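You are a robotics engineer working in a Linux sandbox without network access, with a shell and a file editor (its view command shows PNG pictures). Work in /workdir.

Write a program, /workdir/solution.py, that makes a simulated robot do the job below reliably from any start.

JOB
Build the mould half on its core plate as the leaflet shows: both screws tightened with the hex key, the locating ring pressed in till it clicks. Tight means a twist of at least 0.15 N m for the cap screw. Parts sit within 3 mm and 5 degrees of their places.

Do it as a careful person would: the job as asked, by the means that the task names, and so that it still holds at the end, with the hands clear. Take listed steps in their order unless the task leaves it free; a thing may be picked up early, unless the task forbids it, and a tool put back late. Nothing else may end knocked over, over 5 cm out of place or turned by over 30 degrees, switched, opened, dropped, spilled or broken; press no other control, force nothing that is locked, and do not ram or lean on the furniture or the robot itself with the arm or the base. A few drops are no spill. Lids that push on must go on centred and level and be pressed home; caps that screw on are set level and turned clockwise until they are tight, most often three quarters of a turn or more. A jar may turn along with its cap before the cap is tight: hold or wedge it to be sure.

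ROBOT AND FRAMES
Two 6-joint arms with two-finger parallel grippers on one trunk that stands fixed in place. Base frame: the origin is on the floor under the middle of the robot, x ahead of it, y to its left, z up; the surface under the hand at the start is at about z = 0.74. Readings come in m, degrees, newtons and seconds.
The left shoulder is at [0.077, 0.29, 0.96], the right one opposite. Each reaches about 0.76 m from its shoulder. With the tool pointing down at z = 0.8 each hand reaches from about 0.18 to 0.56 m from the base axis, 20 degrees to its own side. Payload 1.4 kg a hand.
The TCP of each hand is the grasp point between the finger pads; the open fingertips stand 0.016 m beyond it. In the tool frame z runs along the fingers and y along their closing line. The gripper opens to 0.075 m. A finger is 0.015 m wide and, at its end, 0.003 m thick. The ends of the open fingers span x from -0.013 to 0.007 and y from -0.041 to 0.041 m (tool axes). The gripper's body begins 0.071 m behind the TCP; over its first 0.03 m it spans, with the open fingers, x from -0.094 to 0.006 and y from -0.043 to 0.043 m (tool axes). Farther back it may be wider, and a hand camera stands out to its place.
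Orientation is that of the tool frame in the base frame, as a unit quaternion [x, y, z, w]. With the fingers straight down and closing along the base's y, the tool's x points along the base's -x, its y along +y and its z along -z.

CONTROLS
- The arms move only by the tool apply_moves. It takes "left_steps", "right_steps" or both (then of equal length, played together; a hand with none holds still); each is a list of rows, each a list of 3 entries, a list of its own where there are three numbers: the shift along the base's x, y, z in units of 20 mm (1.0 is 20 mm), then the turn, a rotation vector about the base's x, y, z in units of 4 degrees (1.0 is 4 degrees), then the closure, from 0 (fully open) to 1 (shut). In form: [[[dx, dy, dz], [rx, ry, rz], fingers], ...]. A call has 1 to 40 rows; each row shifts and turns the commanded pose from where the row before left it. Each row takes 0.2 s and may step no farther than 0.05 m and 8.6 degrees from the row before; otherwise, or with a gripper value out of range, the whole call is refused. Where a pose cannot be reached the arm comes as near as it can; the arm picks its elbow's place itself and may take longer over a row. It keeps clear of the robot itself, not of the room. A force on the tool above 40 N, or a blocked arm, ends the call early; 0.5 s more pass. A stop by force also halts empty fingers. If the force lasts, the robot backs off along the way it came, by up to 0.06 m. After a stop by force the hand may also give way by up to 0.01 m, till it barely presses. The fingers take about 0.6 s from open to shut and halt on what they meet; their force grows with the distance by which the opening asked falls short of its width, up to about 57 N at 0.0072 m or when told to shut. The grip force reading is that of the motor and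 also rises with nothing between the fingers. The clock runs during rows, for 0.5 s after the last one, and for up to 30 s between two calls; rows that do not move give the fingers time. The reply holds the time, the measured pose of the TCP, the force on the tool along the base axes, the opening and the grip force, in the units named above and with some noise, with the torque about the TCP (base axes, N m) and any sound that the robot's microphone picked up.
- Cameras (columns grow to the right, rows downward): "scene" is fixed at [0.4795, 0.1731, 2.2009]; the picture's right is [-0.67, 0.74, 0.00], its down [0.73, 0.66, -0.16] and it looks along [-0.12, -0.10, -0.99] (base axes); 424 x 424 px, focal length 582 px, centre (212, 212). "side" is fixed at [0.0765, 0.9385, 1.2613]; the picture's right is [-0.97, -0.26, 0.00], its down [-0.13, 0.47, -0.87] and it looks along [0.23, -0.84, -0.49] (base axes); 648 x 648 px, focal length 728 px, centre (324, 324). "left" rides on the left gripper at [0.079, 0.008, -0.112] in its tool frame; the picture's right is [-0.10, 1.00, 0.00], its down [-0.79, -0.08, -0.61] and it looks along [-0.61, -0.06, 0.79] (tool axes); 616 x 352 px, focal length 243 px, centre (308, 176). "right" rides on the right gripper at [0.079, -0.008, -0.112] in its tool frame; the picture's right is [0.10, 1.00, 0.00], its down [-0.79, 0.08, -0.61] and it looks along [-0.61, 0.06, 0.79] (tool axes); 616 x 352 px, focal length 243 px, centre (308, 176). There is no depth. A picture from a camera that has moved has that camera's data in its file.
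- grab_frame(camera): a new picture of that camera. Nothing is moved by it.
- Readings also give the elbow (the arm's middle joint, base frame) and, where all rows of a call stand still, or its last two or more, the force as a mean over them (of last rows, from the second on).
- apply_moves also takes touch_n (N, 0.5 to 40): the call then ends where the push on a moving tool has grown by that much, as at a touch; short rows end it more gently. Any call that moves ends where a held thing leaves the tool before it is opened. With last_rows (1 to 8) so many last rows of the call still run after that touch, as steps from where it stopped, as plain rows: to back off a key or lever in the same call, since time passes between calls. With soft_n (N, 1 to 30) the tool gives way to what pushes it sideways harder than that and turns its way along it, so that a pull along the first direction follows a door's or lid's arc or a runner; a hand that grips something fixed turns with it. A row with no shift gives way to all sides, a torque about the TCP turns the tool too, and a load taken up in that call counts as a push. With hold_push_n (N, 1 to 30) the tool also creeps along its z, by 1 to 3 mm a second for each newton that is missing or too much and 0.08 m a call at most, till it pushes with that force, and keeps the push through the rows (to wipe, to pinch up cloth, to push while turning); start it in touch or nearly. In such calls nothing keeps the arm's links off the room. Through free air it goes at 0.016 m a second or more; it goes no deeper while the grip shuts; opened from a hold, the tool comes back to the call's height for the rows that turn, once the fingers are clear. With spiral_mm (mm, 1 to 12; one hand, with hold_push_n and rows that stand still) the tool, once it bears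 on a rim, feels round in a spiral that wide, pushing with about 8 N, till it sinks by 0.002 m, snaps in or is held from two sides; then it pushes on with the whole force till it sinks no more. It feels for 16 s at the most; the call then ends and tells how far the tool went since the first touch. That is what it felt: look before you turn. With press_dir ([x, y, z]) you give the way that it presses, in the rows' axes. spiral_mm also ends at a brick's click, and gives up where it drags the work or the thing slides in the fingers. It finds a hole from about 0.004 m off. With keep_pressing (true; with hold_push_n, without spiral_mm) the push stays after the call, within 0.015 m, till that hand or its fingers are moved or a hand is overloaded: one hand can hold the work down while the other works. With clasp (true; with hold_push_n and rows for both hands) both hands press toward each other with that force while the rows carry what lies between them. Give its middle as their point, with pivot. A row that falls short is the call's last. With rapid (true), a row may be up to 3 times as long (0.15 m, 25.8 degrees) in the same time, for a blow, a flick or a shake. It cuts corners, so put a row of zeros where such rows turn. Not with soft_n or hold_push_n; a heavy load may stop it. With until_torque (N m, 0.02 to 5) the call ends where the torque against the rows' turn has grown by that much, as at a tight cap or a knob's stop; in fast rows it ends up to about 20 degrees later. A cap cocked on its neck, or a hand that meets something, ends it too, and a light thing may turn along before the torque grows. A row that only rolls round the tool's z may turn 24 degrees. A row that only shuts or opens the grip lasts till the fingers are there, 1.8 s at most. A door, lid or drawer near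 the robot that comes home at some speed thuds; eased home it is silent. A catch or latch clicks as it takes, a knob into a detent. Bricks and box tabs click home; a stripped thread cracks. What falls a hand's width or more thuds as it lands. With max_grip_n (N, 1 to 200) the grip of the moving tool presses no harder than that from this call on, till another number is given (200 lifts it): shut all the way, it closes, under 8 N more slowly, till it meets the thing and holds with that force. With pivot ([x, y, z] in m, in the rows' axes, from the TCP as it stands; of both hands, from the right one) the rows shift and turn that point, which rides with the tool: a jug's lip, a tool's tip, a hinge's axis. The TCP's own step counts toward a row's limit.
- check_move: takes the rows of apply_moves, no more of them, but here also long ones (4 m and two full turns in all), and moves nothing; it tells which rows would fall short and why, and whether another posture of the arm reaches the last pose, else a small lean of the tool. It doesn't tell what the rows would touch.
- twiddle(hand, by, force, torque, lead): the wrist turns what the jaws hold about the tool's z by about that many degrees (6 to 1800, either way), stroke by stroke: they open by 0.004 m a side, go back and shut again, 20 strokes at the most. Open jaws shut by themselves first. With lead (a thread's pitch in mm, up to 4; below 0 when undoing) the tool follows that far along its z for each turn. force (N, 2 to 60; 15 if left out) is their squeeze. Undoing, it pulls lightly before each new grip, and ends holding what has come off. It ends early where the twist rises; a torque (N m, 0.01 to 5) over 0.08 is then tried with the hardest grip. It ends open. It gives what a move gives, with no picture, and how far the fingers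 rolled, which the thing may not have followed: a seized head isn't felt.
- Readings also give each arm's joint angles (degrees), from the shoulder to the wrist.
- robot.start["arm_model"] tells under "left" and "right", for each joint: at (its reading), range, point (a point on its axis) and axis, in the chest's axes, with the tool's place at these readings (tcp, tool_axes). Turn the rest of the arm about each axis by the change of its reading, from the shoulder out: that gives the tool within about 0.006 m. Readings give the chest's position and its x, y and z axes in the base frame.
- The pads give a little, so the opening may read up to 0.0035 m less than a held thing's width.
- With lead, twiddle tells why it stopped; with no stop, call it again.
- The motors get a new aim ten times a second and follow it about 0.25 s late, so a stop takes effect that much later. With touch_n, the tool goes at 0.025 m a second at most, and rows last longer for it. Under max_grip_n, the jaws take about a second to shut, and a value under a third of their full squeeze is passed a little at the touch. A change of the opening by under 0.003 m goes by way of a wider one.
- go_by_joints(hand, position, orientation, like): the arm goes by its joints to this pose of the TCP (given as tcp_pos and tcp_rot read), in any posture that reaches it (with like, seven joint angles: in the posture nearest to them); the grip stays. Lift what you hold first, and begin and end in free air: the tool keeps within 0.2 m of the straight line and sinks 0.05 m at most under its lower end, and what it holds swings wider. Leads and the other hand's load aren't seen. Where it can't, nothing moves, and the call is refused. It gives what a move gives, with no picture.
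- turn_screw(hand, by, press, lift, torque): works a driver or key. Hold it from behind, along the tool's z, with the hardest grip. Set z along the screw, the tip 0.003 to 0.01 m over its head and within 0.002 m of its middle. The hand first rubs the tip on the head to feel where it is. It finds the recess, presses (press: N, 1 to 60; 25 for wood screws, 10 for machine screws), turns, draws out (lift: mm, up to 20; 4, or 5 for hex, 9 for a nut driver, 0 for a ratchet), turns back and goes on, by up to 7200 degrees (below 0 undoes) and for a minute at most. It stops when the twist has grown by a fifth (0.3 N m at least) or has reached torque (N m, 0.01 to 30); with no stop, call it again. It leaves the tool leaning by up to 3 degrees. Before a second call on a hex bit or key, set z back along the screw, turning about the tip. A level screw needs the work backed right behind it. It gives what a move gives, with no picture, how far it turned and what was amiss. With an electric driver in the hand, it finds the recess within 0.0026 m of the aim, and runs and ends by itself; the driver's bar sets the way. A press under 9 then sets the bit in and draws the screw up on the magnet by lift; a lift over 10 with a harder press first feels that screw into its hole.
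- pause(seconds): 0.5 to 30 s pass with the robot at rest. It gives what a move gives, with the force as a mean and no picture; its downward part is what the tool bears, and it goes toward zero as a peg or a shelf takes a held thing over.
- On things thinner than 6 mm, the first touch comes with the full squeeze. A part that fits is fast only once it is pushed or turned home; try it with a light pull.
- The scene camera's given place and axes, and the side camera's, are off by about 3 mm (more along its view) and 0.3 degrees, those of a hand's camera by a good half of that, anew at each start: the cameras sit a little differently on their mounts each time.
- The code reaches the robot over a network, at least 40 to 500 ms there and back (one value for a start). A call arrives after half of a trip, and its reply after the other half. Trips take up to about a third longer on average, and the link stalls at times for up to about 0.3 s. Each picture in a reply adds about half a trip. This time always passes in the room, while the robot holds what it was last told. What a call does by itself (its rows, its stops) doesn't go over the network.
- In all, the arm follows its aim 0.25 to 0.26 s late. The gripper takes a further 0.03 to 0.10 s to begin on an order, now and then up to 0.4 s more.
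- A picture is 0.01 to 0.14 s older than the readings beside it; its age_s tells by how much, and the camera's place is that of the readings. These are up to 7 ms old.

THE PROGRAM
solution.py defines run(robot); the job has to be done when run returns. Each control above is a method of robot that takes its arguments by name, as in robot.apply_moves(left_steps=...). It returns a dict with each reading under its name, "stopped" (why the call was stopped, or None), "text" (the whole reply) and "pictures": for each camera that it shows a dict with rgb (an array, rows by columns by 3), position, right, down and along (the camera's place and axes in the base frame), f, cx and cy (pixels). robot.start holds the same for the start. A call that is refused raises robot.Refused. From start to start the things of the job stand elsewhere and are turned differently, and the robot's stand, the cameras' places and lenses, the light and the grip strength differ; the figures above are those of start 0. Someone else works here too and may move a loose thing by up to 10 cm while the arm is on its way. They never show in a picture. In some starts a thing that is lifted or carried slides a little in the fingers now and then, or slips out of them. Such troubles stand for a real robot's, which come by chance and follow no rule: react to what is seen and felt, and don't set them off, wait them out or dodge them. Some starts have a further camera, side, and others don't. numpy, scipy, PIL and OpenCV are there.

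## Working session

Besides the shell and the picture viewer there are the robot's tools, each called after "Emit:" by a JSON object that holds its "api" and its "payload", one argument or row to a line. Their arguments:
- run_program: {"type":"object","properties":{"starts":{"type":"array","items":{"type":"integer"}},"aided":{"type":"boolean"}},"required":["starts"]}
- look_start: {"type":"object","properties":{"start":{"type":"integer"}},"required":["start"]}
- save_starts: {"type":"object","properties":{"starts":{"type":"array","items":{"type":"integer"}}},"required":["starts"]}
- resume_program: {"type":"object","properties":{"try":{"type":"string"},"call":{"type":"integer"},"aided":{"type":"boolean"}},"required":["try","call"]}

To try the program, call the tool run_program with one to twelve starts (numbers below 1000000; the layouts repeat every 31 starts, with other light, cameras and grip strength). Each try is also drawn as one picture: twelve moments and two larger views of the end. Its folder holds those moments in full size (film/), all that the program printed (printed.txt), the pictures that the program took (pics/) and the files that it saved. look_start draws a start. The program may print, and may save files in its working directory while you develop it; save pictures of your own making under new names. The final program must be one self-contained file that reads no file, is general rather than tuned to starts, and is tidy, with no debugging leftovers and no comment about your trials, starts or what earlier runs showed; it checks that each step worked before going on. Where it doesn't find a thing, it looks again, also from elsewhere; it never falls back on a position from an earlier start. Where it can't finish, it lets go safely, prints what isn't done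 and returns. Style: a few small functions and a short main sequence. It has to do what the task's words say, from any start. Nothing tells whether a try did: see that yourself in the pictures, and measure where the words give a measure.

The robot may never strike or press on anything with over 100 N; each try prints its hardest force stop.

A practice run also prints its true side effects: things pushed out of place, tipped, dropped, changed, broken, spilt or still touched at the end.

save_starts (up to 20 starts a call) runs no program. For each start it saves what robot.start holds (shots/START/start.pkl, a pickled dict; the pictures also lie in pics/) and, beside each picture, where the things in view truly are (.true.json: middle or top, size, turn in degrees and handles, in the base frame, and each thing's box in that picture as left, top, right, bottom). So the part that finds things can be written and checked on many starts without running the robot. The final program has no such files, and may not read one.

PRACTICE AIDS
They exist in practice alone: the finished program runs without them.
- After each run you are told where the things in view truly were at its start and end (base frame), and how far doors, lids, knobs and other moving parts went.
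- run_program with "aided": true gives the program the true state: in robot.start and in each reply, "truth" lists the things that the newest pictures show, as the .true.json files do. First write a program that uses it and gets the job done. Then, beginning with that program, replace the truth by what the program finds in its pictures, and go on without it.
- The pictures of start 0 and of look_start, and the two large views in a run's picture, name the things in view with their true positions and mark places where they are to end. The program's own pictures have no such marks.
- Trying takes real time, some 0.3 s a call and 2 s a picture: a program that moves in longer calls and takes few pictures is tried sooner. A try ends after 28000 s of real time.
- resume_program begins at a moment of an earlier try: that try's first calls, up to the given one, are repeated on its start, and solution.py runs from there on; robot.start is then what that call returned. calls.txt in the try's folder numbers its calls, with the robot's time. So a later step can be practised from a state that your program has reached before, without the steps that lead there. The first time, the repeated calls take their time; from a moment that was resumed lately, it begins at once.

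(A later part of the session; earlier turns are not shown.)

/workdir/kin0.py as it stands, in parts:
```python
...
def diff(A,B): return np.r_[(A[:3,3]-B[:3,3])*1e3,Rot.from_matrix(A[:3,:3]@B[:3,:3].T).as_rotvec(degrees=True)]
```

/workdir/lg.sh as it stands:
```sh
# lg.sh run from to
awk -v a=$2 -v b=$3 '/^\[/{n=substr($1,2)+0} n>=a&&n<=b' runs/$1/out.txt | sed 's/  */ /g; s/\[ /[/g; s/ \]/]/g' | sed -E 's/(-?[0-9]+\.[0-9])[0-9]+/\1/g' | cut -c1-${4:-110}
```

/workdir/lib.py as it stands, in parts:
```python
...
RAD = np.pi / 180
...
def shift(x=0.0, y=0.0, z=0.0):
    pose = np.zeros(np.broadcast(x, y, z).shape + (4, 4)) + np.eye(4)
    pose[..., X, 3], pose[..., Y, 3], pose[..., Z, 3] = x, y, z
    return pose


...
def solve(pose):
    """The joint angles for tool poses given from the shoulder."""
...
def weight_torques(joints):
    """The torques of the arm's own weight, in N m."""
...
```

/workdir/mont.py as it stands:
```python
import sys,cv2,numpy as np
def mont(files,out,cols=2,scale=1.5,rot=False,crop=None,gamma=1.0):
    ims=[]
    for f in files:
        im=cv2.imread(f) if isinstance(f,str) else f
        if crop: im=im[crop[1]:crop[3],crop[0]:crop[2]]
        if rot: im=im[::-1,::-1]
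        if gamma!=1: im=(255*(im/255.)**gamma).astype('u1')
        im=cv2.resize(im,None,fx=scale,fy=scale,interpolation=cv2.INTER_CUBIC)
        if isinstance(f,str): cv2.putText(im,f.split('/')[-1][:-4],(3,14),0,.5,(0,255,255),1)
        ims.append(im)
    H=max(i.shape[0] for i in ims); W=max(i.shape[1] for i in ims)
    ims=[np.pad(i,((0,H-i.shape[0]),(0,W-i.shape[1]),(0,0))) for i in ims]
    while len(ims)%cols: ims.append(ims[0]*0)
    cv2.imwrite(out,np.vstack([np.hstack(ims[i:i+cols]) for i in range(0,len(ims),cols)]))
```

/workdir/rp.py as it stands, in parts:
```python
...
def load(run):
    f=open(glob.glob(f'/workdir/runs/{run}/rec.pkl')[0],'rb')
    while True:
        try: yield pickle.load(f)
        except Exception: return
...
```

```bash
cd /workdir; cat sh.py rp.py smoke.py tw.py; cat x_touch.py; ls runs; ls runs/010_start17 | head -50; df -h /workdir | tail -1
```

```text
"""sh.py run n... [-z zoom] [-raw]: pictures with the beliefs drawn in"""
from rp import *
a=sys.argv[2:]; zoom='-z' in a; raw='-raw' in a; N=[int(x) for x in a if x.isdigit()]
P=pics(sys.argv[1],N)
try: V={v[0]:v for v in views(sys.argv[1])}
except Exception: V={}
ims=[]
for n in N:
    if n not in P: continue
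    k=3 if zoom else 2
    if n in V and not raw: p=blocked(P[n],V[n]); im=draw(p,[(j,KINDS[t[0]].shape,t[1]) for j,t in enumerate(V[n][4])],k)
    else: im=draw(Picture(P[n]),[],k)
    if zoom: im=im[int(30*k):int(300*k),int(173*k):int(443*k)].copy()
    cv2.putText(im,str(n),(5,25),0,.9,(0,255,255),2); ims.append(im)
mont(ims,'v/a.png',min(len(ims),3 if zoom else 2),.65 if len(ims)>2 or (len(ims)>1 and not zoom) else 1)
import os; os.environ['OPENBLAS_NUM_THREADS']='1'
import lib; from lib import *; import pickle,json,time,sys,glob
from mont import mont
np.set_printoptions(precision=2,suppress=True,linewidth=190,legacy='1.25'); cv2.setNumThreads(1)
def load(run):
    f=open(glob.glob(f'/workdir/runs/{run}/rec.pkl')[0],'rb')
    while True:
        try: yield pickle.load(f)
        except Exception: return
def draw(pic,items,k=2,g=.7,n=3000):
    im=cv2.resize((255*(pic.rgb[...,::-1]/255.)**g).astype('u1'),None,fx=k,fy=k,interpolation=cv2.INTER_CUBIC)
    for o,sh,M in items:
        E,_=pic.outline(sh,M,o,n)
        for u in (pic.trace(M,E)[0]+.5+.5j)*k: im[int(u.imag),int(u.real)]=(0,255,0)
    return im
def drawall(w,pic,cam,k=2): return draw(pic,[(t,t.shape,inv(cam.pose)@t.pose) for t in w.known()],k)
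def truthT(t): return shift(t['centre'][0]*1e3,t['centre'][1]*1e3,t['foot_top_z'][0]*1e3)@turn(Z,t['yaw'])
class Fake:
    def __init__(s,start): s.start=s.cur=start
    def grab_frame(s,camera): return s.cur
def replay(run):
    L=load(run); r=Fake(next(L)[2]); w=World(r); arms={a.name:a for a in w.arms}
    for n,kw,o in L:
        if n=='grab_frame': r.cur=o; yield w,arms.get(kw['camera'])
        else:
            for a in w.arms:
                if a.name+'_steps' in kw: a.note(o); a.aim=a.tool.joints
def crop(p,sh,M,size=330,over=True,g=.6,pad=1.25):
    u=p.pixels(carry(M,sh.corners)); c=complex(u.real.max()+u.real.min(),u.imag.max()+u.imag.min())/2; k=size/(pad*max(np.ptp(u.real),np.ptp(u.imag)))
    im=cv2.warpAffine((255*(p.rgb[...,::-1]/255.)**g).astype('u1'),np.array([[k,0,size/2-k*c.real],[0,k,size/2-k*c.imag]]),(size,size),flags=cv2.INTER_CUBIC)
    if over:
        for v in (p.trace(M,p.outline(sh,M,None,3000)[0])[0]-c)*k+size/2*(1+1j): cv2.circle(im,(round(v.real),round(v.imag)),0,(0,255,0),-1)
    return im
def pics(run,want=None):
    return {i:next(iter(o['pictures'].values())) for i,(n,kw,o) in enumerate(load(run)) if n=='grab_frame' and (want is None or i in want)}
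def views(run):
    f=open(glob.glob(f'/workdir/runs/{run}/views.pkl')[0],'rb')
    while True:
        try: yield pickle.load(f)
        except Exception: return
def blocked(d,v):
    p=Picture(d)
    if v[2]: p.block('g',gripper_shape(round(v[2][0])),v[2][1],1.2)
    for j,t in enumerate(v[4]): p.block(j,KINDS[t[0]].shape,t[1],-.6)
    return p
"""kinematic smoke test: perfect arm, no pictures"""
from tw import *
import traceback
class Refused(Exception): pass
class Kin:
    Refused=Refused
    def __init__(s,w):
        s.w=w; s.start=w.robot.start; s.o=dict(s.start); s.P={a.name:a.tool.shoulder@links(a.aim)[-1] for a in w.arms}; s.t=s.n=s.pics=s.turns=0; s.worst=0; s.low=9999
    def apply_moves(s,**kw):
        s.n+=1; s.o['stopped']=None; s.o['text']=''; s.o['heard']='click'
        for a in s.w.arms:
            rows=kw.get(a.name+'_steps')
            if rows:
                assert len(rows)<=40; P=s.P[a.name]; s.t+=.5+.2*len(rows)
                for d,r,c in rows:
                    if norm(d)*20>50 or norm(r)*4>8.6: raise Refused('row too long %.0f %.1f %s'%(norm(d)*20,norm(r)*4,[f.name for f in traceback.extract_stack()[-5:-1]]))
                    P[:3,3]+=np.multiply(d,20); P[:3,:3]=Rotation.from_rotvec(np.multiply(r,4*RAD)).as_matrix()@P[:3,:3]
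                    q=solve(inv(a.tool.shoulder)@P); over=np.maximum(JOINT_LOW+(0,0,2,0,0,0)-q,q-JOINT_HIGH)
                    if over.max()>s.worst: s.worst=over.max(); s.where=(over.argmax(),[f.name for f in traceback.extract_stack()[-6:-2]])
                s.o[a.name+'_tcp_pos']=P[:3,3]/1e3; s.o[a.name+'_tcp_rot']=Rotation.from_matrix(P[:3,:3]).as_quat()
                s.o[a.name+'_gripper_width']=(G[0].width-1 if c==1 else (1-c)*75)/1e3
        if 'until_torque' in kw:
            s.turns+=1
            if s.turns%8>5: s.o['stopped']='torque'; s.o['left_moment']=s.o['right_moment']=[0,0,.5]
            else: s.o['left_moment']=s.o['right_moment']=[0,0,0]
        s.o['time']=s.t
        return dict(s.o)
G=[None]; _take=lib.take
def take(arm,thing,grip,*a): G[0]=grip; return _take(arm,thing,grip,*a)
lib.take=take; L=[]; lib.log=lambda *a:L.append(a)
for n in map(int,sys.argv[1:]) if sys.argv[1:] else range(31):
    w=truthworld(n); w.spots=np.array(w.spots); L.clear()
    for t in w.missing():
        if t is not w.leaflet: t.put(None,free_stops(w,t,w.terrain())[0],np.ones(6)); t.lost=False
    w.robot=r=Kin(w)
    def look(arm=None,*a,**k):
        r.pics+=1
        for t in w.things: t.seen=True; t.match=Match(np.zeros(6),None,1,1,0)
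    w.look=look; lib.World=lambda r:w; t0=time.time()
    print(n,end=' '); run(r)
    print('   calls',r.n,'pics',r.pics,'t %.0f cpu %.0f'%(r.t,time.time()-t0),'relays',sum('RELAY' in str(l[-1]) for l in L),[l[3] for l in L if l[0]=='stroke'],[l for l in L if l[0] in('  route','  PRICE')][:3],r.worst>1 and (round(r.worst),r.where),flush=True)
from rp import *
def truthworld(n):
    s=pickle.load(open(f'/workdir/shots/{n}/start.pkl','rb')); T=json.load(open(f'/workdir/shots/{n}/pics/000_scene.true.json'))['things']
    w=World(Fake(s))
    for t in T:
        c=[x for x in w.named(t['name']) if x.lost]
        if c: c[0].put(None,truthT(t),np.full(6,.5)); c[0].lost=False
    pins=[complex(*t['centre'][:2])*1e3 for t in T if t['name']=='ejector pin']; pu=[complex(*t['centre'][:2])*1e3 for t in T if t['name']=='sprue puller'][0]
    p=max(pins,key=lambda p:abs(p-pu)); w.rack.put(None,shift(p.real,p.imag,TABLE)@turn(Z,np.angle(pu-p)/RAD),np.full(6,.5)); w.rack.lost=False
    w.look(); w.spots=[flat(t.pose[:3,3]) for t in w.known() if t is not w.leaflet]
    return w
ORDER=['core insert','support plate','return spring','pin retainer','sprue puller','ejector pin','ejector plate','spacer block','clamp plate','cap screw','locating ring']
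if __name__=='__main__':
  L=[]; lib.log=lambda *a:L.append(a)
  for n in map(int,sys.argv[1:]) if sys.argv[1:] else range(31):
    w=truthworld(n); out=[]; t0=time.time()
    for name in ORDER:
        o=[]
        for t,seat in zip(w.named(name),KINDS[name].seats):
            if t.known:
              s=''
              for hop in range(3):
                try: arm,g,sym,stop=plan(w,t,w.core.pose@seat)
                except Trouble: s+='XX'; break
                s+=arm.name[0].upper()+L[-1][3].split()[1]
                if stop is None: break
                t.put(None,stop,np.ones(6)); s+='>'
              o.append(s)
            t.put(w.core,seat,np.ones(6)); t.lost=False
        out.append(name.split()[0][:2]+name.split()[1][:2]+' '+','.join(dict.fromkeys(o)))
    print(n,'|'.join(out),'%.0fs'%(time.time()-t0),flush=True)

_run = run
@devrun
def touch(robot):
    w = World(robot); get_bearings(w); arm = w.arms[0]; T = w.terrain()
    for tilt in (0, -12, 10, 20, 30, 38, 45, 52, 0):
        sp = RANDOM.dirichlet(np.full(len(w.spots), 0.3), 1500) @ w.spots
        poses = shift(sp.real, sp.imag, TABLE + 6) @ turn(Z, np.angle(sp - 60 - 300j) / RAD) @ turn(Y, 180 - tilt) @ shift(z=-10)
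        pr = arm.price(shift(z=1) @ poses, T, 20) + abs(sp + 70 - flat(w.core.pose[:3, 3])) / 50 + 1000 * (T.maps[3].take(T.cells(poses[:, :3, 3])) > TABLE)
        pose = poses[pr.argmin()]; arm.closure = .75
        if pr.min() > 999: continue
        arm.travel(shift(z=40) @ pose); w.look(arm); arm.settle(arm.straight(shift(z=12) @ pose, 10)); w.look(arm)
        arm.follow(arm.straight(shift(z=-5) @ pose, 2.5)); a = (arm.tool.pose - pose)[2, 3]
        arm.follow([arm.pressing(arm.tool.joints, pose[:3, 3], 2.5)] * 2); w.look(arm)
        log('TOUCH', tilt, '%.1f %.1f' % (a, (arm.tool.pose - pose)[2, 3]), arm.reply['left_ft_force']); arm.rise(50)
def run(robot):
    (touch if any(norm(np.subtract(robot.start['left_tcp_pos'], k)) < .001 for k in [[0.2714, 0.0061, 0.9662]]) else _run)(robot)
003_start4
004_start4
005_start0
005_start13
005_start4
005_start5
006_start1
006_start4
007_start34
007_start37
007_start41
007_start47
007_start49
007_start51
007_start52
007_start54
007_start57
007_start60
008_start13
008_start4
009_start13
009_start22
009_start4
010_start1
010_start13
010_start14
010_start17
010_start22
010_start25
010_start4
010_start5
010_start7
010_start9
calls.txt
film
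film.png
out.txt
pics
printed.txt
rec.pkl
solution.py
state_01_41.pkl
state_02_66.pkl
state_03_162.pkl
state_04_253.pkl
state_05_272.pkl
state_06_318.pkl
state_07_342.pkl
state_08_362.pkl
state_09_387.pkl
state_10_417.pkl
state_11_440.pkl
state_12_498.pkl
state_13_550.pkl
state_14_573.pkl
state_15_600.pkl
state_16_624.pkl
state_17_649.pkl
state_18_678.pkl
state_19_703.pkl
state_20_727.pkl
state_21_896.pkl
state_22_1052.pkl
state_23_1080.pkl
state_24_1199.pkl
state_25_1200.pkl
views.pkl
/dev/vda        252G  4.3G   77G   6% /
```

View /workdir/start0/pics/000_side.png

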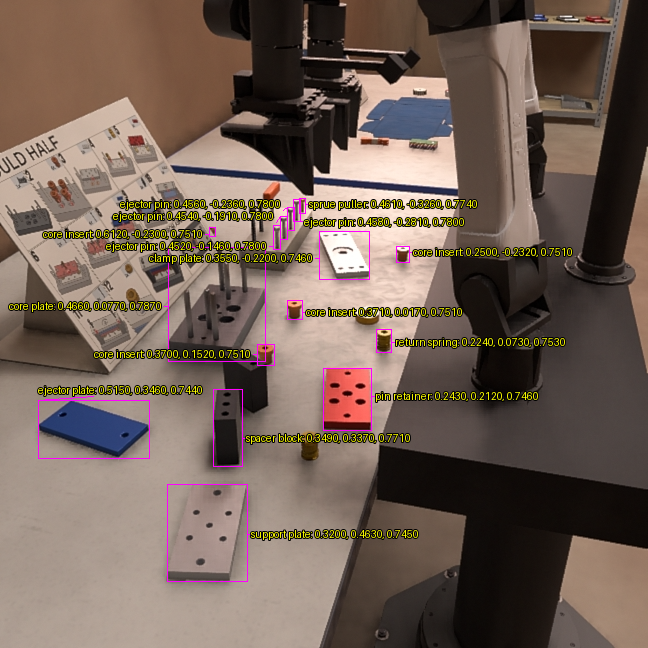

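```bash
cd /workdir; sh lg.sh 010_start17 727 900 130; tail -30 runs/010_start17/printed.txt
```

```text
[727] jolt cap screw [-0.2 -0.0 4.1 0.0 -2.7 -0.] 0.5 0.7
[727] left True [0.7 0.3 3.5] [-0.0 -0.0 4.0 0.0 -2.7 0.]
[727] === STEP 21 tighten t=1786
[727] plan hex key right tilt 38 x 0 w 68 price 19.5 take 3.2 use 13.8 
[734] width 69.3 [0.8 1.1 -0.2 0.0 -0.2 -0.0]
[736] hold True [0.8 0.8 7.5] [0.1 -0.7 0.7 -1.2 -0.1 0.3]
[736] stroke 16.2 10 135
[744] line 3 [-0.7 -0.5 -0.4 -0.2 0.1 -0.0]
[744] screw at [74.0 -0.0 23.2] True [0.6 0.3 0.7]
[745] down [0.9 1.2 4.3 0.5 -0.5 -0.0]
[746] wiggled [1.6 0.0 4.5 0.1 -0.5 -0.0]
[747] turned 30 [2.6 2.7 4.2 1.0 -0.3 -29.8] [2.0, -0.8, 6.2] [-0.1, 0.0, 0.0]
[748] turned 60 [5.3 1.6 4.7 0.9 -0.7 -59.9] [1.8, 1.0, 5.3] [-0.0, 0.1, 0.0]
[749] turned 90 [6.4 0.4 -3.8 0.6 -0.9 -90.0] [2.4, 1.5, 1.7] [0.0, -0.1, 0.0]
[750] turned 120 [6.2 1.9 -5.3 0.7 0.2 -120.2] [-1.5, -2.5, -1.2] [0.0, -0.1, 0.0]
[751] turned 135 [6.2 1.1 -5.7 0.5 0.1 -135.3] [-0.7, -4.1, -2.0] [0.0, -0.1, 0.0]
[752] turned 131.3 [6.4 -0.5 -2.5 0.5 -1.1 -132.0] [1.7, 2.1, 0.1] [-0.0, -0.0, -0.0]
[762] line 3 [-0.2 0.6 0.6 -0.0 0.0 -0.1]
[762] screw at [74.1 -0.0 23.5] True [0.5 0.3 1.7]
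[763] down [0.9 0.0 4.0 -0.0 -0.4 -0.1]
[764] wiggled [1.2 0.2 4.1 0.1 -0.0 0.1]
[765] turned 30 [1.3 2.4 4.0 0.7 0.0 -29.6] [1.7, 0.2, 5.4] [-0.0, 0.0, 0.0]
[766] turned 60 [4.6 2.1 4.4 0.9 -0.6 -59.7] [2.2, 1.8, 3.9] [-0.0, 0.1, -0.0]
[767] turned 90 [6.7 1.1 -2.8 1.2 -0.5 -90.1] [-0.7, -1.4, -1.2] [0.0, -0.1, 0.0]
[768] turned 120 [6.3 1.4 -3.8 0.9 -0.0 -120.0] [-2.1, -4.0, -1.0] [0.0, -0.1, 0.0]
[769] turned 135 [6.1 1.1 -4.7 0.7 -0.1 -135.5] [-3.6, -5.6, -1.9] [0.0, -0.1, 0.0]
[770] turned 131.5 [6.2 -0.2 -0.5 1.1 -0.6 -132.2] [3.7, 2.9, 1.1] [-0.0, 0.0, -0.0]
[776] line 1 [-0.2 0.1 -1.6 0.0 -0.0 -0.0]
[776] screw at [74.1 0.0 23.9] True [0.6 0.3 0.5]
[777] down [0.8 0.2 4.0 0.1 -0.3 0.0]
[778] wiggled [1.3 -0.0 4.0 0.1 -0.2 0.0]
[779] turned 30 [2.2 2.2 3.9 0.7 -0.3 -30.0] [4.0, 0.1, 5.1] [-0.0, 0.1, 0.0]
[780] turned 60 [5.9 2.9 3.8 0.8 -0.6 -59.8] [0.2, -0.3, 5.2] [-0.0, 0.1, 0.0]
[781] turned 90 [5.3 5.0 -1.6 1.2 -0.0 -89.6] [-1.3, -1.8, -1.2] [0.1, -0.1, 0.0]
[782] turned 120 [6.3 5.5 -3.8 1.5 0.8 -120.0] [2.0, 1.3, 1.1] [0.0, -0.0, 0.0]
[783] turned 135 [5.3 6.5 -5.5 0.7 1.2 -135.2] [-1.2, -3.5, -2.3] [0.0, -0.1, 0.0]
[784] turned 131.2 [7.6 4.1 -1.1 1.4 0.3 -132.1] [5.3, 5.6, -0.7] [0.0, -0.0, 0.0]
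[792] line 2 [0.3 0.4 -1.6 0.0 -0.1 -0.2]
[792] screw at [74.2 0.0 24.0] True [0.5 0.3 0.1]
[793] down [1.0 0.6 3.5 0.0 -0.6 -0.2]
[794] wiggled [1.1 -0.0 3.4 -0.0 -0.2 -0.]
[795] turned 30 [1.1 2.0 3.4 0.8 -0.1 -29.7] [4.3, 1.2, 4.1] [-0.0, 0.0, 0.0]
[796] turned 60 [3.6 2.3 3.7 0.9 -0.2 -59.6] [2.7, 0.4, 5.1] [-0.0, 0.1, 0.0]
[797] turned 90 [4.4 2.3 3.3 1.1 -0.6 -89.4] [-2.9, -1.9, 1.5] [0.0, -0.0, 0.0]
[798] turned 120 [4.2 2.0 3.2 1.3 -0.4 -119.7] [-2.8, -3.3, 1.1] [0.0, -0.0, 0.0]
[799] turned 135 [3.5 2.2 2.9 1.0 -0.1 -134.9] [-3.5, -5.8, 0.8] [0.0, -0.0, 0.0]
[800] turned 130.9 [4.5 0.7 3.7 0.7 -0.8 -131.2] [2.4, 1.8, 1.9] [0.0, 0.0, -0.0]
[808] line 2 [-0.2 -0.5 -0.9 -0.0 0.1 -0.2]
[808] screw at [74.3 0.0 24.2] True [0.5 0.3 0.1]
[809] down [-0.4 0.9 2.1 0.1 0.0 -0.0]
[810] wiggled [0.1 -0.5 1.6 0.1 -0.0 -0.2]
[811] turned 30 [-1.2 0.2 1.5 0.4 0.5 -29.9] [2.2, -0.7, 6.7] [-0.0, 0.1, 0.0]
[812] turned 60 [-1.1 0.6 -1.4 -0.0 0.1 -59.8] [1.5, 0.4, 5.0] [-0.0, 0.1, 0.0]
[813] turned 90 [-1.4 1.1 -1.5 0.0 0.0 -89.2] [-2.3, -2.4, 1.4] [0.0, 0.0, 0.0]
[814] turned 120 [-1.3 1.6 -1.9 -0.5 0.4 -119.6] [-4.0, -4.1, 0.8] [0.0, 0.0, 0.0]
[815] turned 135 [-1.4 1.5 -2.1 -0.8 0.5 -134.6] [-3.5, -3.7, -0.8] [0.0, 0.0, 0.0]
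[816] turned 130.6 [-0.7 0.7 -1.4 -0.8 -0.0 -130.7] [2.3, 3.1, 1.5] [-0.0, 0.0, -0.0]
[824] line 2 [0.1 -0.6 -2.1 -0.1 0.0 -0.0]
[824] screw at [74.4 0.0 24.1] True [0.5 0.3 0.1]
[825] down [-0.3 0.2 1.4 0.1 -0.0 0.0]
[826] wiggled [-0.3 -0.1 1.2 0.1 -0.0 0.0]
[827] turned 30 [-0.7 0.8 -2.1 0.3 0.4 -29.6] [1.5, 0.2, 3.3] [-0.0, 0.0, 0.0]
[828] turned 60 [-1.3 0.8 -2.1 -0.0 0.3 -59.6] [1.3, 0.0, 4.4] [-0.0, 0.1, 0.0]
[829] turned 90 [-1.3 1.6 -2.0 0.2 0.1 -89.2] [0.4, 0.7, 2.4] [0.0, 0.0, 0.0]
[830] turned 120 [-1.6 1.6 -2.3 -0.3 0.6 -119.6] [0.7, -0.4, 0.8] [0.0, 0.0, 0.0]
[831] turned 135 [-1.6 2.0 -2.4 -0.4 0.8 -134.8] [-1.7, -3.6, -0.9] [0.0, 0.0, 0.0]
[832] turned 130.8 [-1.1 1.7 -1.6 -0.4 0.0 -130.9] [3.0, 4.3, 1.4] [0.0, 0.0, -0.0]
[836] line 0 [0.0 -0.4 1.5 0.0 -0.0 -0.1]
[836] screw at [74.5 0.1 23.8] True [0.6 0.3 0.6]
[837] down [-0.8 1.5 1.2 0.2 -0.0 0.0]
[838] wiggled [-0.4 0.5 1.0 0.2 0.0 -0.2]
[839] turned 30 [-0.4 0.0 -1.9 0.4 0.5 -29.7] [4.2, 2.1, 3.3] [0.0, 0.0, -0.0]
[840] turned 60 [-0.4 -0.1 -1.8 0.0 0.1 -59.8] [2.4, 1.5, 3.1] [-0.0, 0.0, 0.0]
[841] turned 90 [-1.2 1.0 -2.4 0.0 0.0 -89.2] [-1.4, -1.9, 0.6] [0.0, 0.0, 0.0]
[842] turned 120 [-1.3 1.6 -2.1 0.0 0.6 -119.6] [0.5, 0.0, 0.8] [0.0, 0.0, 0.0]
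[843] turned 135 [-1.5 1.8 -2.8 -0.3 0.5 -134.6] [-4.4, -5.4, -0.8] [0.0, 0.0, 0.0]
[844] turned 130.6 [-0.5 1.0 -2.0 -0.1 0.1 -130.8] [2.1, 2.6, 1.5] [0.0, 0.0, -0.0]
[848] line 0 [0.1 -0.3 0.3 0.0 -0.0 -0.4]
[848] screw at [74.5 0.1 23.6] True [0.5 0.3 0.4]
[849] down [0.4 -0.0 2.6 0.0 -0.4 -0.1]
[850] wiggled [0.8 -0.0 2.4 -0.0 -0.0 0.0]
[851] turned 30 [3.6 1.9 2.7 0.7 -0.4 -29.8] [3.4, 0.7, 4.3] [-0.0, 0.0, 0.0]
[852] turned 60 [5.4 1.3 2.2 0.7 -0.5 -59.6] [-0.3, -0.7, 3.4] [-0.0, 0.0, 0.0]
[853] turned 90 [5.9 0.5 2.4 1.0 -0.9 -89.8] [-3.1, -4.1, 1.7] [0.0, -0.0, 0.0]
[854] turned 120 [4.5 0.1 2.7 1.3 -0.4 -120.0] [-0.1, -0.5, 3.1] [-0.0, -0.0, 0.0]
[855] turned 135 [3.6 0.7 2.6 0.9 -0.3 -134.7] [1.7, 0.6, 2.0] [-0.0, -0.0, 0.0]
[856] turned 130.7 [4.2 -0. 3.2 0.9 -0.9 -131.0] [4.2, 5.4, 1.9] [-0.0, 0.0, -0.0]
[860] line 0 [0.0 -0.0 -0.1 -0.0 0.0 -0.1]
[860] screw at [74.6 0.1 23.5] True [0.5 0.3 0.1]
[861] down [-0.1 0.4 2.9 0.0 -0.2 -0.1]
[862] wiggled [0.0 -0.3 2.5 -0.1 -0.1 0.0]
[863] turned 30 [3.0 1.6 2.5 0.7 -0.1 -29.7] [0.0, 0.2, 1.9] [0.0, 0.0, 0.0]
[864] turned 60 [4.4 1.7 2.5 0.7 -0.7 -59.8] [1.3, -0.6, 5.7] [-0.0, 0.1, 0.0]
[865] turned 90 [4.7 1.2 2.6 1.1 -0.3 -89.6] [0.4, -0.5, 1.1] [0.0, -0.0, 0.0]
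[866] turned 120 [4.0 1.3 2.3 1.1 -0.0 -119.8] [-1.8, -3.2, -0.2] [0.0, -0.0, 0.0]
[867] turned 135 [3.2 0.9 2.0 0.7 -0.0 -135.0] [-3.4, -5.3, 0.9] [-0.0, -0.0, 0.0]
[868] turned 131.0 [3.7 0.9 2.8 1.0 -0.6 -131.4] [1.3, 2.8, 1.9] [-0.0, -0.0, -0.0]
[876] line 2 [0.4 -0.2 -0.6 -0. -0.1 0.0]
[876] screw at [74.7 0.1 23.7] True [0.5 0.3 0.2]
[877] down [1.3 0.1 2.3 0.1 -0.4 0.1]
[878] wiggled [1.5 -0.4 2.2 0.0 -0.3 0.0]
[879] turned 30 [4.5 1.2 2.5 0.6 -0.5 -30.0] [3.1, 0.8, 5.2] [-0.0, 0.0, 0.0]
[880] turned 60 [6.7 -0.5 2.4 0.7 -0.8 -60.0] [3.1, 2.3, 3.9] [-0.0, 0.0, 0.0]
[881] turned 90 [6.0 -0.5 2.2 1.1 -0.5 -89.9] [-2.2, -2.5, 1.1] [0.0, -0.0, 0.0]
[882] turned 120 [4.9 -0.6 2.0 0.9 -0.5 -120.0] [-2.3, -5.1, -0.2] [0.0, -0.0, 0.0]
[883] turned 135 [3.9 -0.3 2.2 0.7 -0.0 -134.8] [-0.4, -0.8, 1.8] [0.0, -0.0, 0.0]
[884] turned 130.8 [3.7 -1.4 2.3 0.5 -0.8 -131.3] [1.1, 2.4, 0.9] [0.0, 0.0, -0.0]
[890] line 1 [-0.1 -0.2 -0.3 0.1 -0.0 -0.1]
[891] sink to 25 [-0.6 0.5 26.1 0.1 -0.1 0.0]
[892] sink to -1 [-0.1 0.9 0.4 0.3 -0.1 0.0]
[896] left True [0.8 0.8 0.6] [-0.0 -0.0 0.1 -0.0 0.1 0.2]
[896] === STEP 22 tighten t=2202
[896] plan hex key right tilt 45 x 0 w 68 price 28.5 take 3.7 use 12.4 
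[900] confirm True [0.5 0.8 0.8] [-0.0 0.0 0.1 0.0 0.0 0.0]
```

View /workdir/runs/010_start17/film.png

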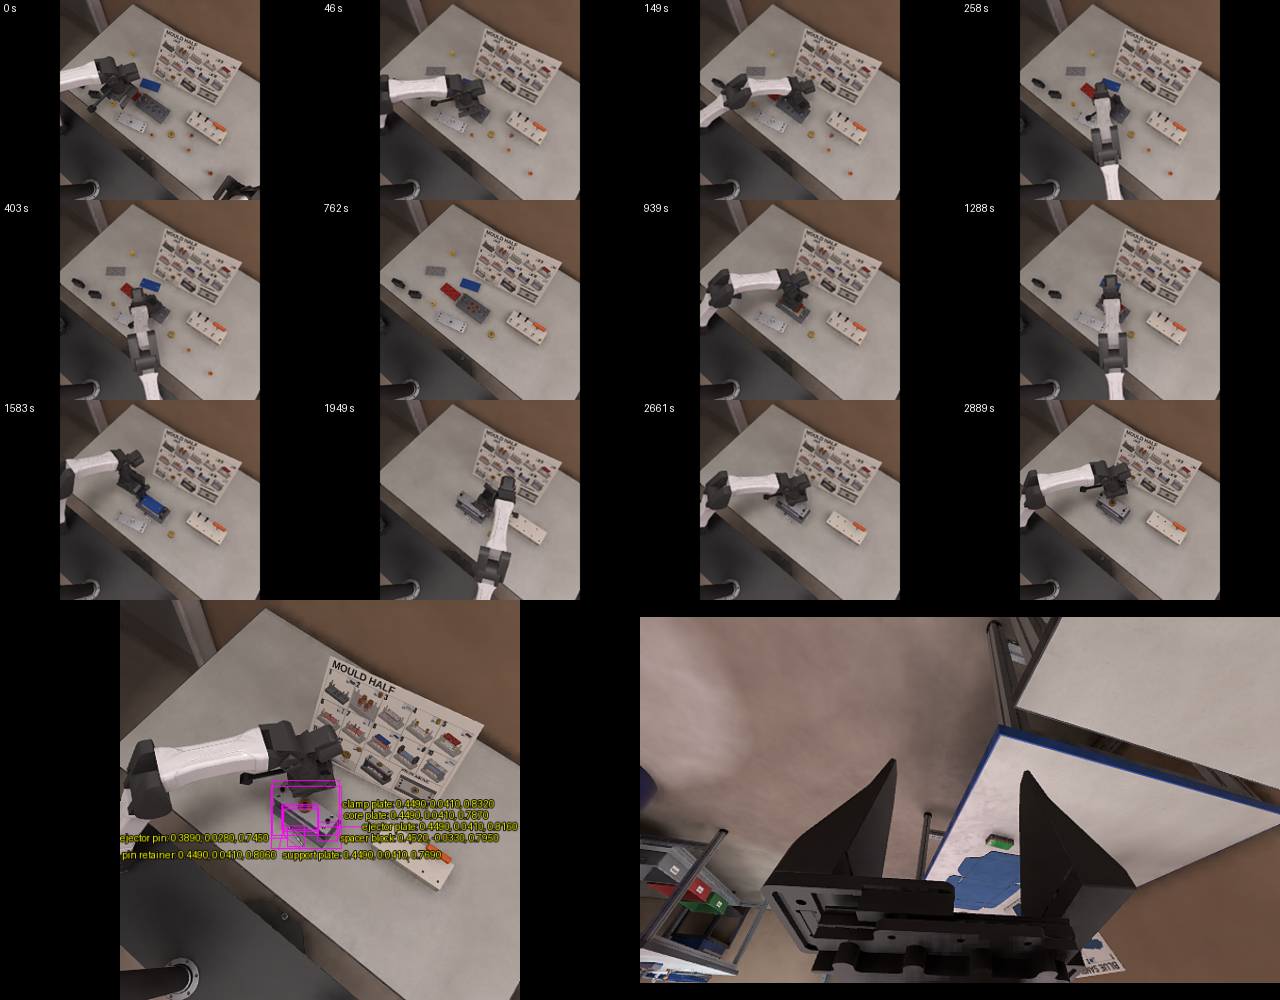

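```bash
cd /workdir; grep -n grab runs/010_start17/calls.txt | awk -F: '$1>728 && $1<746' | cut -c1-60; python sh.py 010_start17 730 732 736 744 824 876 -z -raw
```

```text
729:729 1791.7 s grab_frame
731:731 1796.1 s grab_frame
736:736 1805.1 s grab_frame
738:738 1812.0 s grab_frame
740:740 1816.1 s grab_frame
742:742 1820.1 s grab_frame
744:744 1824.0 s grab_frame
```

View /workdir/v/a.png

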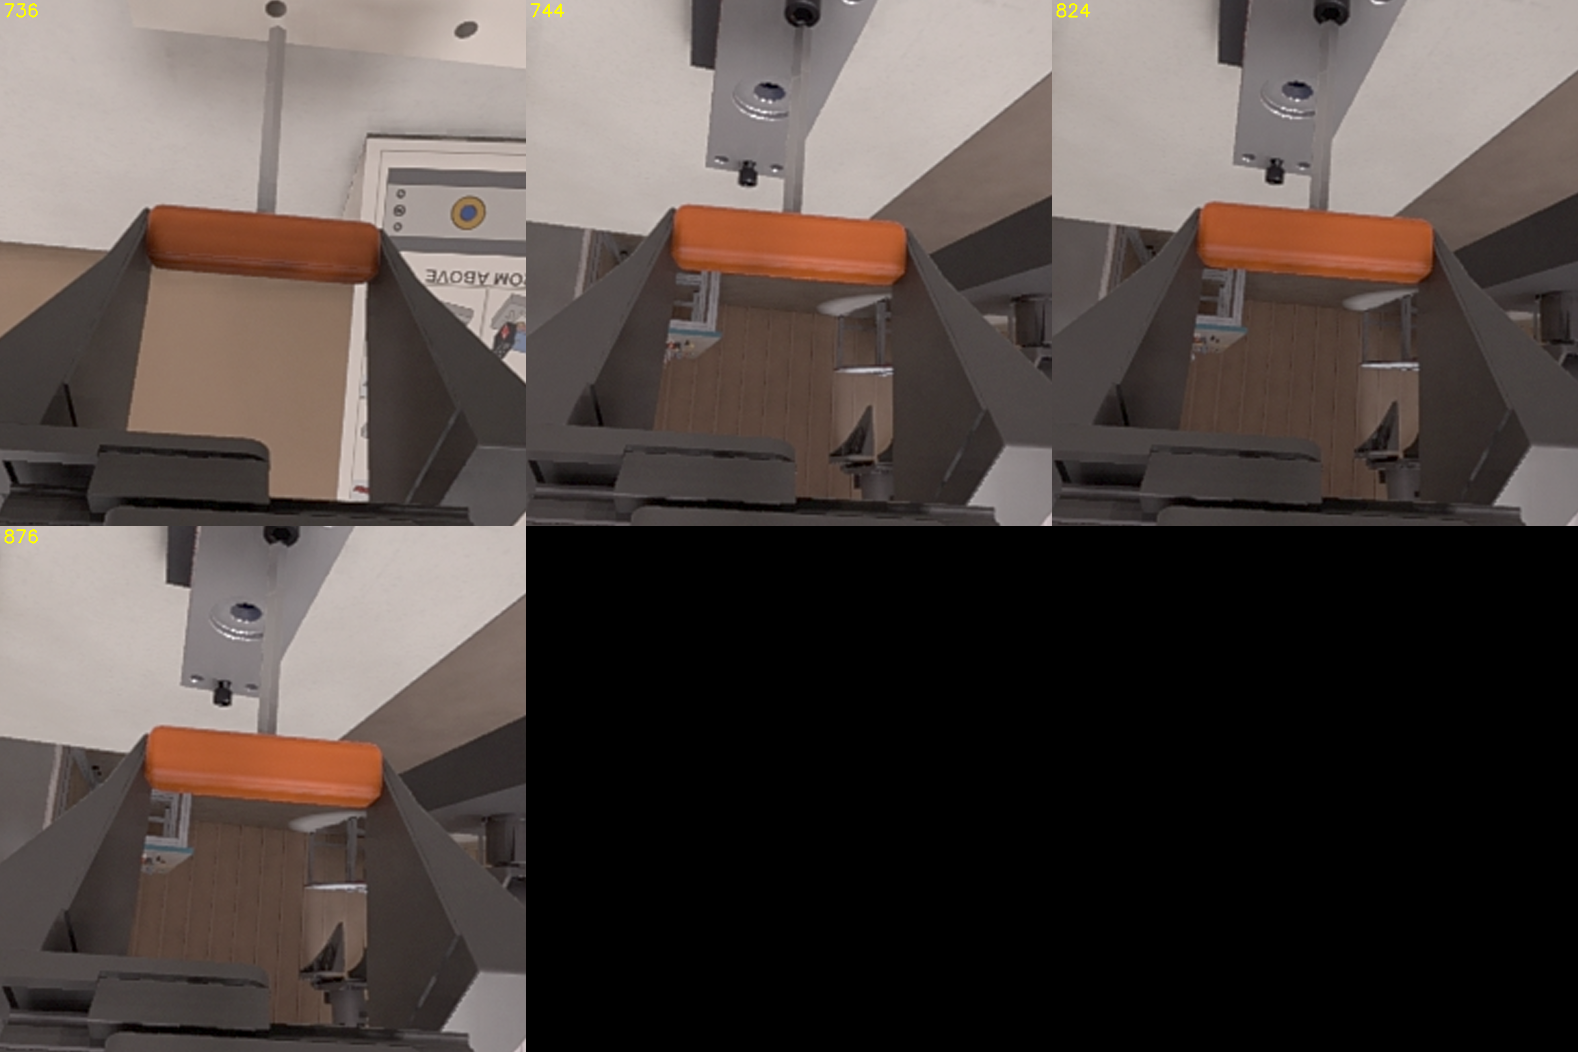

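```bash
cd /workdir; cat t14.py; cat > t15.py <<'EOF'
"""extract (aim path, final reading) per move call"""
from rp import *
def moves(run):
    L=load(run); st=next(L)[2]; S={'left':shift(60,300,960),'right':shift(60,-300,960)}
    def rd(o,n):
        P=shift(*np.multiply(o[n+'_tcp_pos'],1000)); P[:3,:3]=Rotation.from_quat(o[n+'_tcp_rot']).as_matrix(); return P
    out=[]
    for i,(name,kw,o) in enumerate(L,1):
        for n in S:
            if n+'_steps' in kw:
                out.append(dict(i=i,side=n,rows=kw[n+'_steps'],P=inv(S[n])@rd(o,n),J=o[n+'_joint angles'],F=o[n+'_ft_force'],M=o[n+'_moment'],stopped=o['stopped'],t=o['time'],w=o[n+'_gripper_width']))
    prev={n:inv(S[n])@rd(st,n) for n in S}
    return prev,out
if __name__=='__main__':
    for r in sys.argv[1:]: pickle.dump(moves(r),open(f'/tmp/mv_{r}.pkl','wb'))
EOF
python t15.py 010_start17 010_start22 010_start5 010_start4 010_start9 010_start13 010_start14; ls -la /tmp/mv_*
```

```text
from rp import *
def series(run,side):
    L=load(run); s=next(L)[2]; sh=shift(60,300*(1 if side=='left' else -1),960)
    def P(o):
        p=shift(*np.multiply(o[side+'_tcp_pos'],1000)); p[:3,:3]=Rotation.from_quat(o[side+'_tcp_rot']).as_matrix(); return p
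    C=P(s)
    for i,(n,kw,o) in enumerate(L,1):
        if side+'_steps' in kw:
            for a,b,c in kw[side+'_steps']:
                C=C.copy(); C[:3,3]+=np.multiply(a,20); C[:3,:3]=Rotation.from_rotvec(np.multiply(b,4*RAD)).as_matrix()@C[:3,:3]
            yield i,kw,o,C,P(o),solve(inv(sh)@C),solve(inv(sh)@P(o))
if __name__=='__main__':
  for i,kw,o,C,R,qc,qr in series(sys.argv[1],sys.argv[2]):
    if int(sys.argv[3])<=i<=int(sys.argv[4]): print(i,len(kw[sys.argv[2]+'_steps']),C[:3,3],R[:3,3],qr-qc)
  print(o['text'][:600])
-rw-r--r-- 1 agent agent 442382 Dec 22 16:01 /tmp/mv_010_start13.pkl
-rw-r--r-- 1 agent agent 329960 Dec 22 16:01 /tmp/mv_010_start14.pkl
-rw-r--r-- 1 agent agent 958013 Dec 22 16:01 /tmp/mv_010_start17.pkl
-rw-r--r-- 1 agent agent 896086 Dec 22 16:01 /tmp/mv_010_start22.pkl
-rw-r--r-- 1 agent agent 622957 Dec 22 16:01 /tmp/mv_010_start4.pkl
-rw-r--r-- 1 agent agent 730603 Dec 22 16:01 /tmp/mv_010_start5.pkl
-rw-r--r-- 1 agent agent 564712 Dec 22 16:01 /tmp/mv_010_start9.pkl
```

```bash
cd /workdir; cat > t16.py <<'EOF'
from rp import *
for r in ['010_start17','010_start22','010_start5','010_start9','010_start13']:
    prev,M=pickle.load(open(f'/tmp/mv_{r}.pkl','rb'))
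    for side in prev:
        C=prev[side].copy(); D=[]; state=np.zeros((3,6)); q0=solve(C)
        for m in M:
            if m['side']!=side: continue
            if m['stopped']: break
            Q=[q0]
            for a,b,c in m['rows']:
                C[:3,3]+=np.multiply(a,20); C[:3,:3]=Rotation.from_rotvec(np.multiply(b,4*RAD)).as_matrix()@C[:3,:3]; Q.append(solve(C))
            Q=np.array(Q); q0=Q[-1]
            dq=Q[-1]-Q[max(0,len(Q)-7)]; mono=abs(dq)>0.95*abs(np.diff(Q[max(0,len(Q)-7):],axis=0)).sum(0)
            rock=len(Q)>9 and abs(Q[-8,0]-Q[-1,0]-.7)<.05
            D.append((solve(m['P'])-q0,dq,mono,rock,weight_torques(q0),m['i'],len(Q)))
        print(r,side,len(D))
        E=np.array([d[0] for d in D]); DQ=np.array([d[1] for d in D]); MO=np.array([d[2] for d in D]); RO=np.array([d[3] for d in D]); T=np.array([d[4] for d in D])
        s=''
        for j in range(6):
            A=np.c_[np.ones(len(E)),T[:,j]]
            if RO.sum()<4: continue
            c=np.linalg.lstsq(A[RO],E[RO,j],rcond=None)[0]; res=E[:,j]-A@c
            up=MO[:,j]&(DQ[:,j]>1.5)&~RO; dn=MO[:,j]&(DQ[:,j]<-1.5)&~RO
            f=lambda k: '%.2f±%.2f'%(np.median(res[k]),1.48*np.median(abs(res[k]-np.median(res[k])))) if k.any() else '-'
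            print('   j%d rock %.2f+%.3fT sd %.2f | up %s dn %s'%(j,c[0],c[1],res[RO].std(),f(up),f(dn)))
EOF
python t16.py | head -56
```

```text
010_start17 left 40
   j0 rock -0.10+0.000T sd 0.06 | up -0.12±0.06 dn 0.12±0.11
   j1 rock -0.17+0.009T sd 0.14 | up -0.39±0.22 dn 0.19±0.25
   j2 rock 2.34+-0.402T sd 0.26 | up -0.03±0.16 dn 0.40±0.29
   j3 rock -0.44+0.783T sd 0.26 | up -0.08±0.22 dn 0.24±0.31
   j4 rock -0.09+-0.605T sd 0.04 | up -0.24±0.21 dn 0.48±0.02
   j5 rock -0.08+0.000T sd 0.11 | up -0.24±0.15 dn 0.29±0.37
010_start17 right 600
   j0 rock -0.53+0.000T sd 0.57 | up 0.03±0.58 dn -0.42±0.43
   j1 rock 9.89+-0.919T sd 1.55 | up -1.23±1.60 dn -0.88±1.61
   j2 rock -29.19+6.442T sd 5.19 | up -0.96±2.27 dn 2.90±2.92
   j3 rock -2.93+-5.530T sd 5.25 | up -4.88±2.19 dn -3.14±1.91
   j4 rock -0.42+-6.211T sd 0.79 | up 0.64±1.63 dn -0.04±0.64
   j5 rock -0.32+0.000T sd 0.47 | up -0.30±0.66 dn 0.18±0.99
010_start22 left 110
   j0 rock -0.01+0.000T sd 0.07 | up -0.24±0.34 dn 0.26±0.15
   j1 rock -0.13+0.042T sd 0.30 | up -0.61±0.32 dn 0.18±0.36
   j2 rock -0.87+0.252T sd 0.35 | up -0.60±0.44 dn -0.13±0.37
   j3 rock -0.29+1.018T sd 0.34 | up -0.25±0.38 dn 0.02±0.62
   j4 rock -0.22+0.809T sd 0.15 | up 0.03±0.03 dn 0.29±0.21
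   j5 rock -0.06+0.000T sd 0.13 | up -0.30±0.10 dn 0.19±0.13
010_start22 right 646
   j0 rock -0.14+0.000T sd 0.26 | up -0.24±0.22 dn 0.25±0.23
   j1 rock -0.26+0.048T sd 0.47 | up -0.61±0.86 dn 0.29±0.58
   j2 rock -5.59+1.256T sd 0.69 | up -1.21±1.07 dn 0.07±0.96
   j3 rock -0.92+1.076T sd 0.87 | up -0.26±0.96 dn 0.92±0.61
   j4 rock -0.09+5.808T sd 0.30 | up -0.15±0.33 dn 0.22±0.28
   j5 rock -0.36+-0.000T sd 0.42 | up -0.86±0.43 dn 0.14±0.44
010_start5 left 127
   j0 rock 0.02+0.000T sd 0.05 | up -0.16±0.16 dn 0.20±0.12
   j1 rock -0.18+0.033T sd 0.29 | up -0.64±0.19 dn 0.26±0.30
   j2 rock -2.51+0.618T sd 0.45 | up -0.39±0.58 dn 0.32±0.36
   j3 rock -0.21+-0.315T sd 0.33 | up -0.26±0.35 dn 0.41±0.45
   j4 rock -0.03+0.115T sd 0.19 | up -0.08±0.11 dn 0.24±0.25
   j5 rock -0.12+0.000T sd 0.14 | up -0.04±0.29 dn 0.32±0.33
010_start5 right 554
   j0 rock -0.01+0.000T sd 0.18 | up -0.35±0.32 dn 0.22±0.25
   j1 rock 0.30+0.020T sd 0.36 | up -0.80±0.50 dn 0.10±0.48
   j2 rock -0.96+0.128T sd 0.57 | up -0.43±0.74 dn 0.29±0.73
   j3 rock 0.04+-0.137T sd 0.42 | up -0.34±0.73 dn 0.32±0.72
   j4 rock -0.01+0.566T sd 0.16 | up -0.14±0.71 dn 0.20±0.24
   j5 rock 0.11+-0.000T sd 0.30 | up -0.20±0.23 dn 0.41±0.28
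010_start9 left 117
   j0 rock 0.13+0.000T sd 0.09 | up -0.27±0.16 dn 0.28±0.20
   j1 rock -0.42+0.055T sd 0.21 | up -0.45±0.17 dn 0.61±0.53
   j2 rock -3.80+0.865T sd 0.55 | up -0.71±0.86 dn 0.25±0.47
   j3 rock -0.12+-0.185T sd 0.34 | up -0.28±0.52 dn 0.41±0.55
   j4 rock 0.09+0.554T sd 0.15 | up -0.31±0.08 dn 0.22±0.17
   j5 rock -0.05+-0.000T sd 0.13 | up -0.05±0.11 dn 0.17±0.17
010_start9 right 371
   j0 rock 0.08+0.000T sd 0.18 | up -0.23±0.16 dn 0.10±0.23
   j1 rock -0.09+0.059T sd 0.32 | up -0.43±0.32 dn 0.29±0.30
   j2 rock -0.37+0.033T sd 0.43 | up -0.35±0.61 dn 0.43±0.52
   j3 rock 0.00+-0.941T sd 0.35 | up -0.28±0.40 dn 0.25±0.61
   j4 rock 0.02+-0.477T sd 0.20 | up -0.29±0.15 dn 0.21±0.22
   j5 rock -0.10+-0.000T sd 0.25 | up -0.26±0.26 dn 0.46±0.14
```

```bash
cd /workdir; sh lg.sh 010_start1 130 260 120 | head -70; echo; sh lg.sh 010_start7 55 200 120 | head -60
```

```text
[132] left True [0.9 0.5 7.6] [-0.1 0.0 0.7 0.0 -0.3 -0.]
[132] === STEP 5 install core insert t=244
[132] plan core insert right tilt 0 x 0 w 22 price 8.0 take 1.5 use 4.1 
[139] width 20.9 [-0.9 -0.2 -0.4 0.0 -0.1 0.2]
[141] hold True [0.7 0.7 2.2] [0.5 -0.0 -0.0 0.1 -0.8 -0.]
[142] TROUBLE
the core insert slipped out of the fingers
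[145] found core insert [306.6 -367.0 740.] [0. 0. 1.] [0.6 1. 1.]
[145] plan core insert right tilt 0 x 0 w 22 price 7.5 take 1.1 use 4.1 
[147] LOST core insert [0.2 1. 0.7]
[147] confirm False [0.2 1. 0.7] [-0.0 0. 0. 0. 0. -0.]
[147] TROUBLE
the core insert is not where it was
[194] found core insert [301.4 -363.5 740.] [0. 0. 1.] [0.6 1. 0.2]
[194] plan core insert right tilt 0 x 0 w 22 price 7.7 take 1.3 use 4.1 
[196] LOST core insert [0.2 1. 0.4]
[196] confirm False [0.2 1. 0.4] [-0.0 -0.0 0. -0. 0. -0.]
[196] TROUBLE
the core insert is not where it was
[201] found core insert [301.7 -364.7 740.] [0. 0. 1.] [0.7 1. 0.3]
[201] plan core insert right tilt 0 x 0 w 22 price 7.7 take 1.3 use 4.1 
[203] confirm True [0.3 1. 0.5] [-0.0 -0.0 -0.0 -0. -0. -0.0]
[205] confirm True [0.3 1. 0.9] [-0.0 0.0 -0. -0. -0. 0.2]
[207] confirm True [0.3 1. 0.4] [-0.0 0.0 -0. -0. -0. 0.2]
[210] width 16.5 [-2.2 -0.3 -1.2 -0.0 0.3 -0.0]
[212] TROUBLE
the fingers missed the core insert
[213] plan core insert right tilt 0 x 0 w 22 price 7.7 take 1.3 use 4.1 
[215] confirm True [0.3 1. 0.6] [-0.0 -0.0 -0. -0. -0. 0.0]
[217] confirm True [0.3 1. 1.1] [-0.0 -0.0 -0.0 -0. -0. 0.0]
[220] width 16.4 [-1.2 -0.1 -0.9 -0.0 0.0 0.0]
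[222] TROUBLE
the fingers missed the core insert
[223] plan core insert right tilt 0 x 0 w 22 price 7.7 take 1.3 use 4.1 
[225] confirm True [0.4 1. 1.1] [-0.0 -0.0 -0.0 0. -0. 0.1]
[227] confirm True [0.3 1. 1.5] [-0.0 0.0 -0.0 0. -0. 0.1]
[230] width 16.5 [-1.2 0.0 -1.2 0.0 -0.1 0.0]
[232] TROUBLE
the fingers missed the core insert
[232] === STEP 6 free_hands t=413
Not done: fitting the core insert, fitting the support plate, fitting the return spring, fitting the return spring, fitt
END calls 233 real 370 cpu 22

[55] found core insert [262.7 -420.3 740.] [0. 0. 1.] [0.9 0.8 0.6]
[55] === STEP 2 install core insert t=110
[55] plan core insert right tilt 38 x 0 w 22 price 7.2 take 2.3 use 4.0 
[62] width 20.7 [-0.1 0.2 -1.7 -0.0 -0.1 -0.1]
[64] hold True [0.8 0.7 0.5] [0.4 0.0 0.2 0.1 -0.8 0.]
[65] TROUBLE
the core insert slipped out of the fingers
[72] found core insert [550.4 -335.8 740.] [0. 0. 1.] [0.6 1. 0.0]
[72] plan core insert right tilt 20 x 0 w 22 price 4.4 take 0.4 use 4.0 
[74] LOST core insert [0.2 1. 0.4]
[74] confirm False [0.2 1. 0.4] [0.0 -0.0 0. 0. 0. -0.]
[74] TROUBLE
the core insert is not where it was
[81] found core insert [555.1 -332. 740.] [0. 0. 1.] [0.7 1. 0.0]
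[81] plan core insert right tilt 20 x 0 w 22 price 4.6 take 0.6 use 4.0 
[83] LOST core insert [0.2 1. 4.0]
[83] confirm False [0.2 1. 4.0] [-0. -0.0 0. 0. 0. -0.]
[83] TROUBLE
the core insert is not where it was
[90] found core insert [555.2 -331.8 740.] [0. 0. 1.] [0.6 1. 0.0]
[90] plan core insert right tilt 20 x 0 w 22 price 4.6 take 0.6 use 4.0 
[92] LOST core insert [0.2 1. 16.1]
[92] confirm False [0.2 1. 16.1] [-0.0 -0.0 -0. 0. -0. -0.]
[92] TROUBLE
the core insert is not where it was
[99] found core insert [550.6 -335.5 740.] [0. 0. 1.] [0.6 1. 0.0]
[99] plan core insert right tilt 20 x 0 w 22 price 4.4 take 0.4 use 4.0 
[101] LOST core insert [0.2 1. 0.5]
[101] confirm False [0.2 1. 0.5] [0.0 0. 0. -0. 0. 0.]
[101] TROUBLE
the core insert is not where it was
[108] found core insert [550.4 -335.6 740.] [0. 0. 1.] [0.6 1. 0.0]
[108] plan core insert right tilt 20 x 0 w 22 price 4.4 take 0.4 use 4.0 
[110] LOST core insert [0.2 1. 2.1]
[110] confirm False [0.2 1. 2.1] [0. -0. 0. 0. 0. 0.]
[110] TROUBLE
the core insert is not where it was
[110] === STEP 3 free_hands t=225
Not done: fitting the core insert, fitting the core insert, fitting the core insert, fitting the core insert, fitting th
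END calls 111 real 205 cpu 17
```

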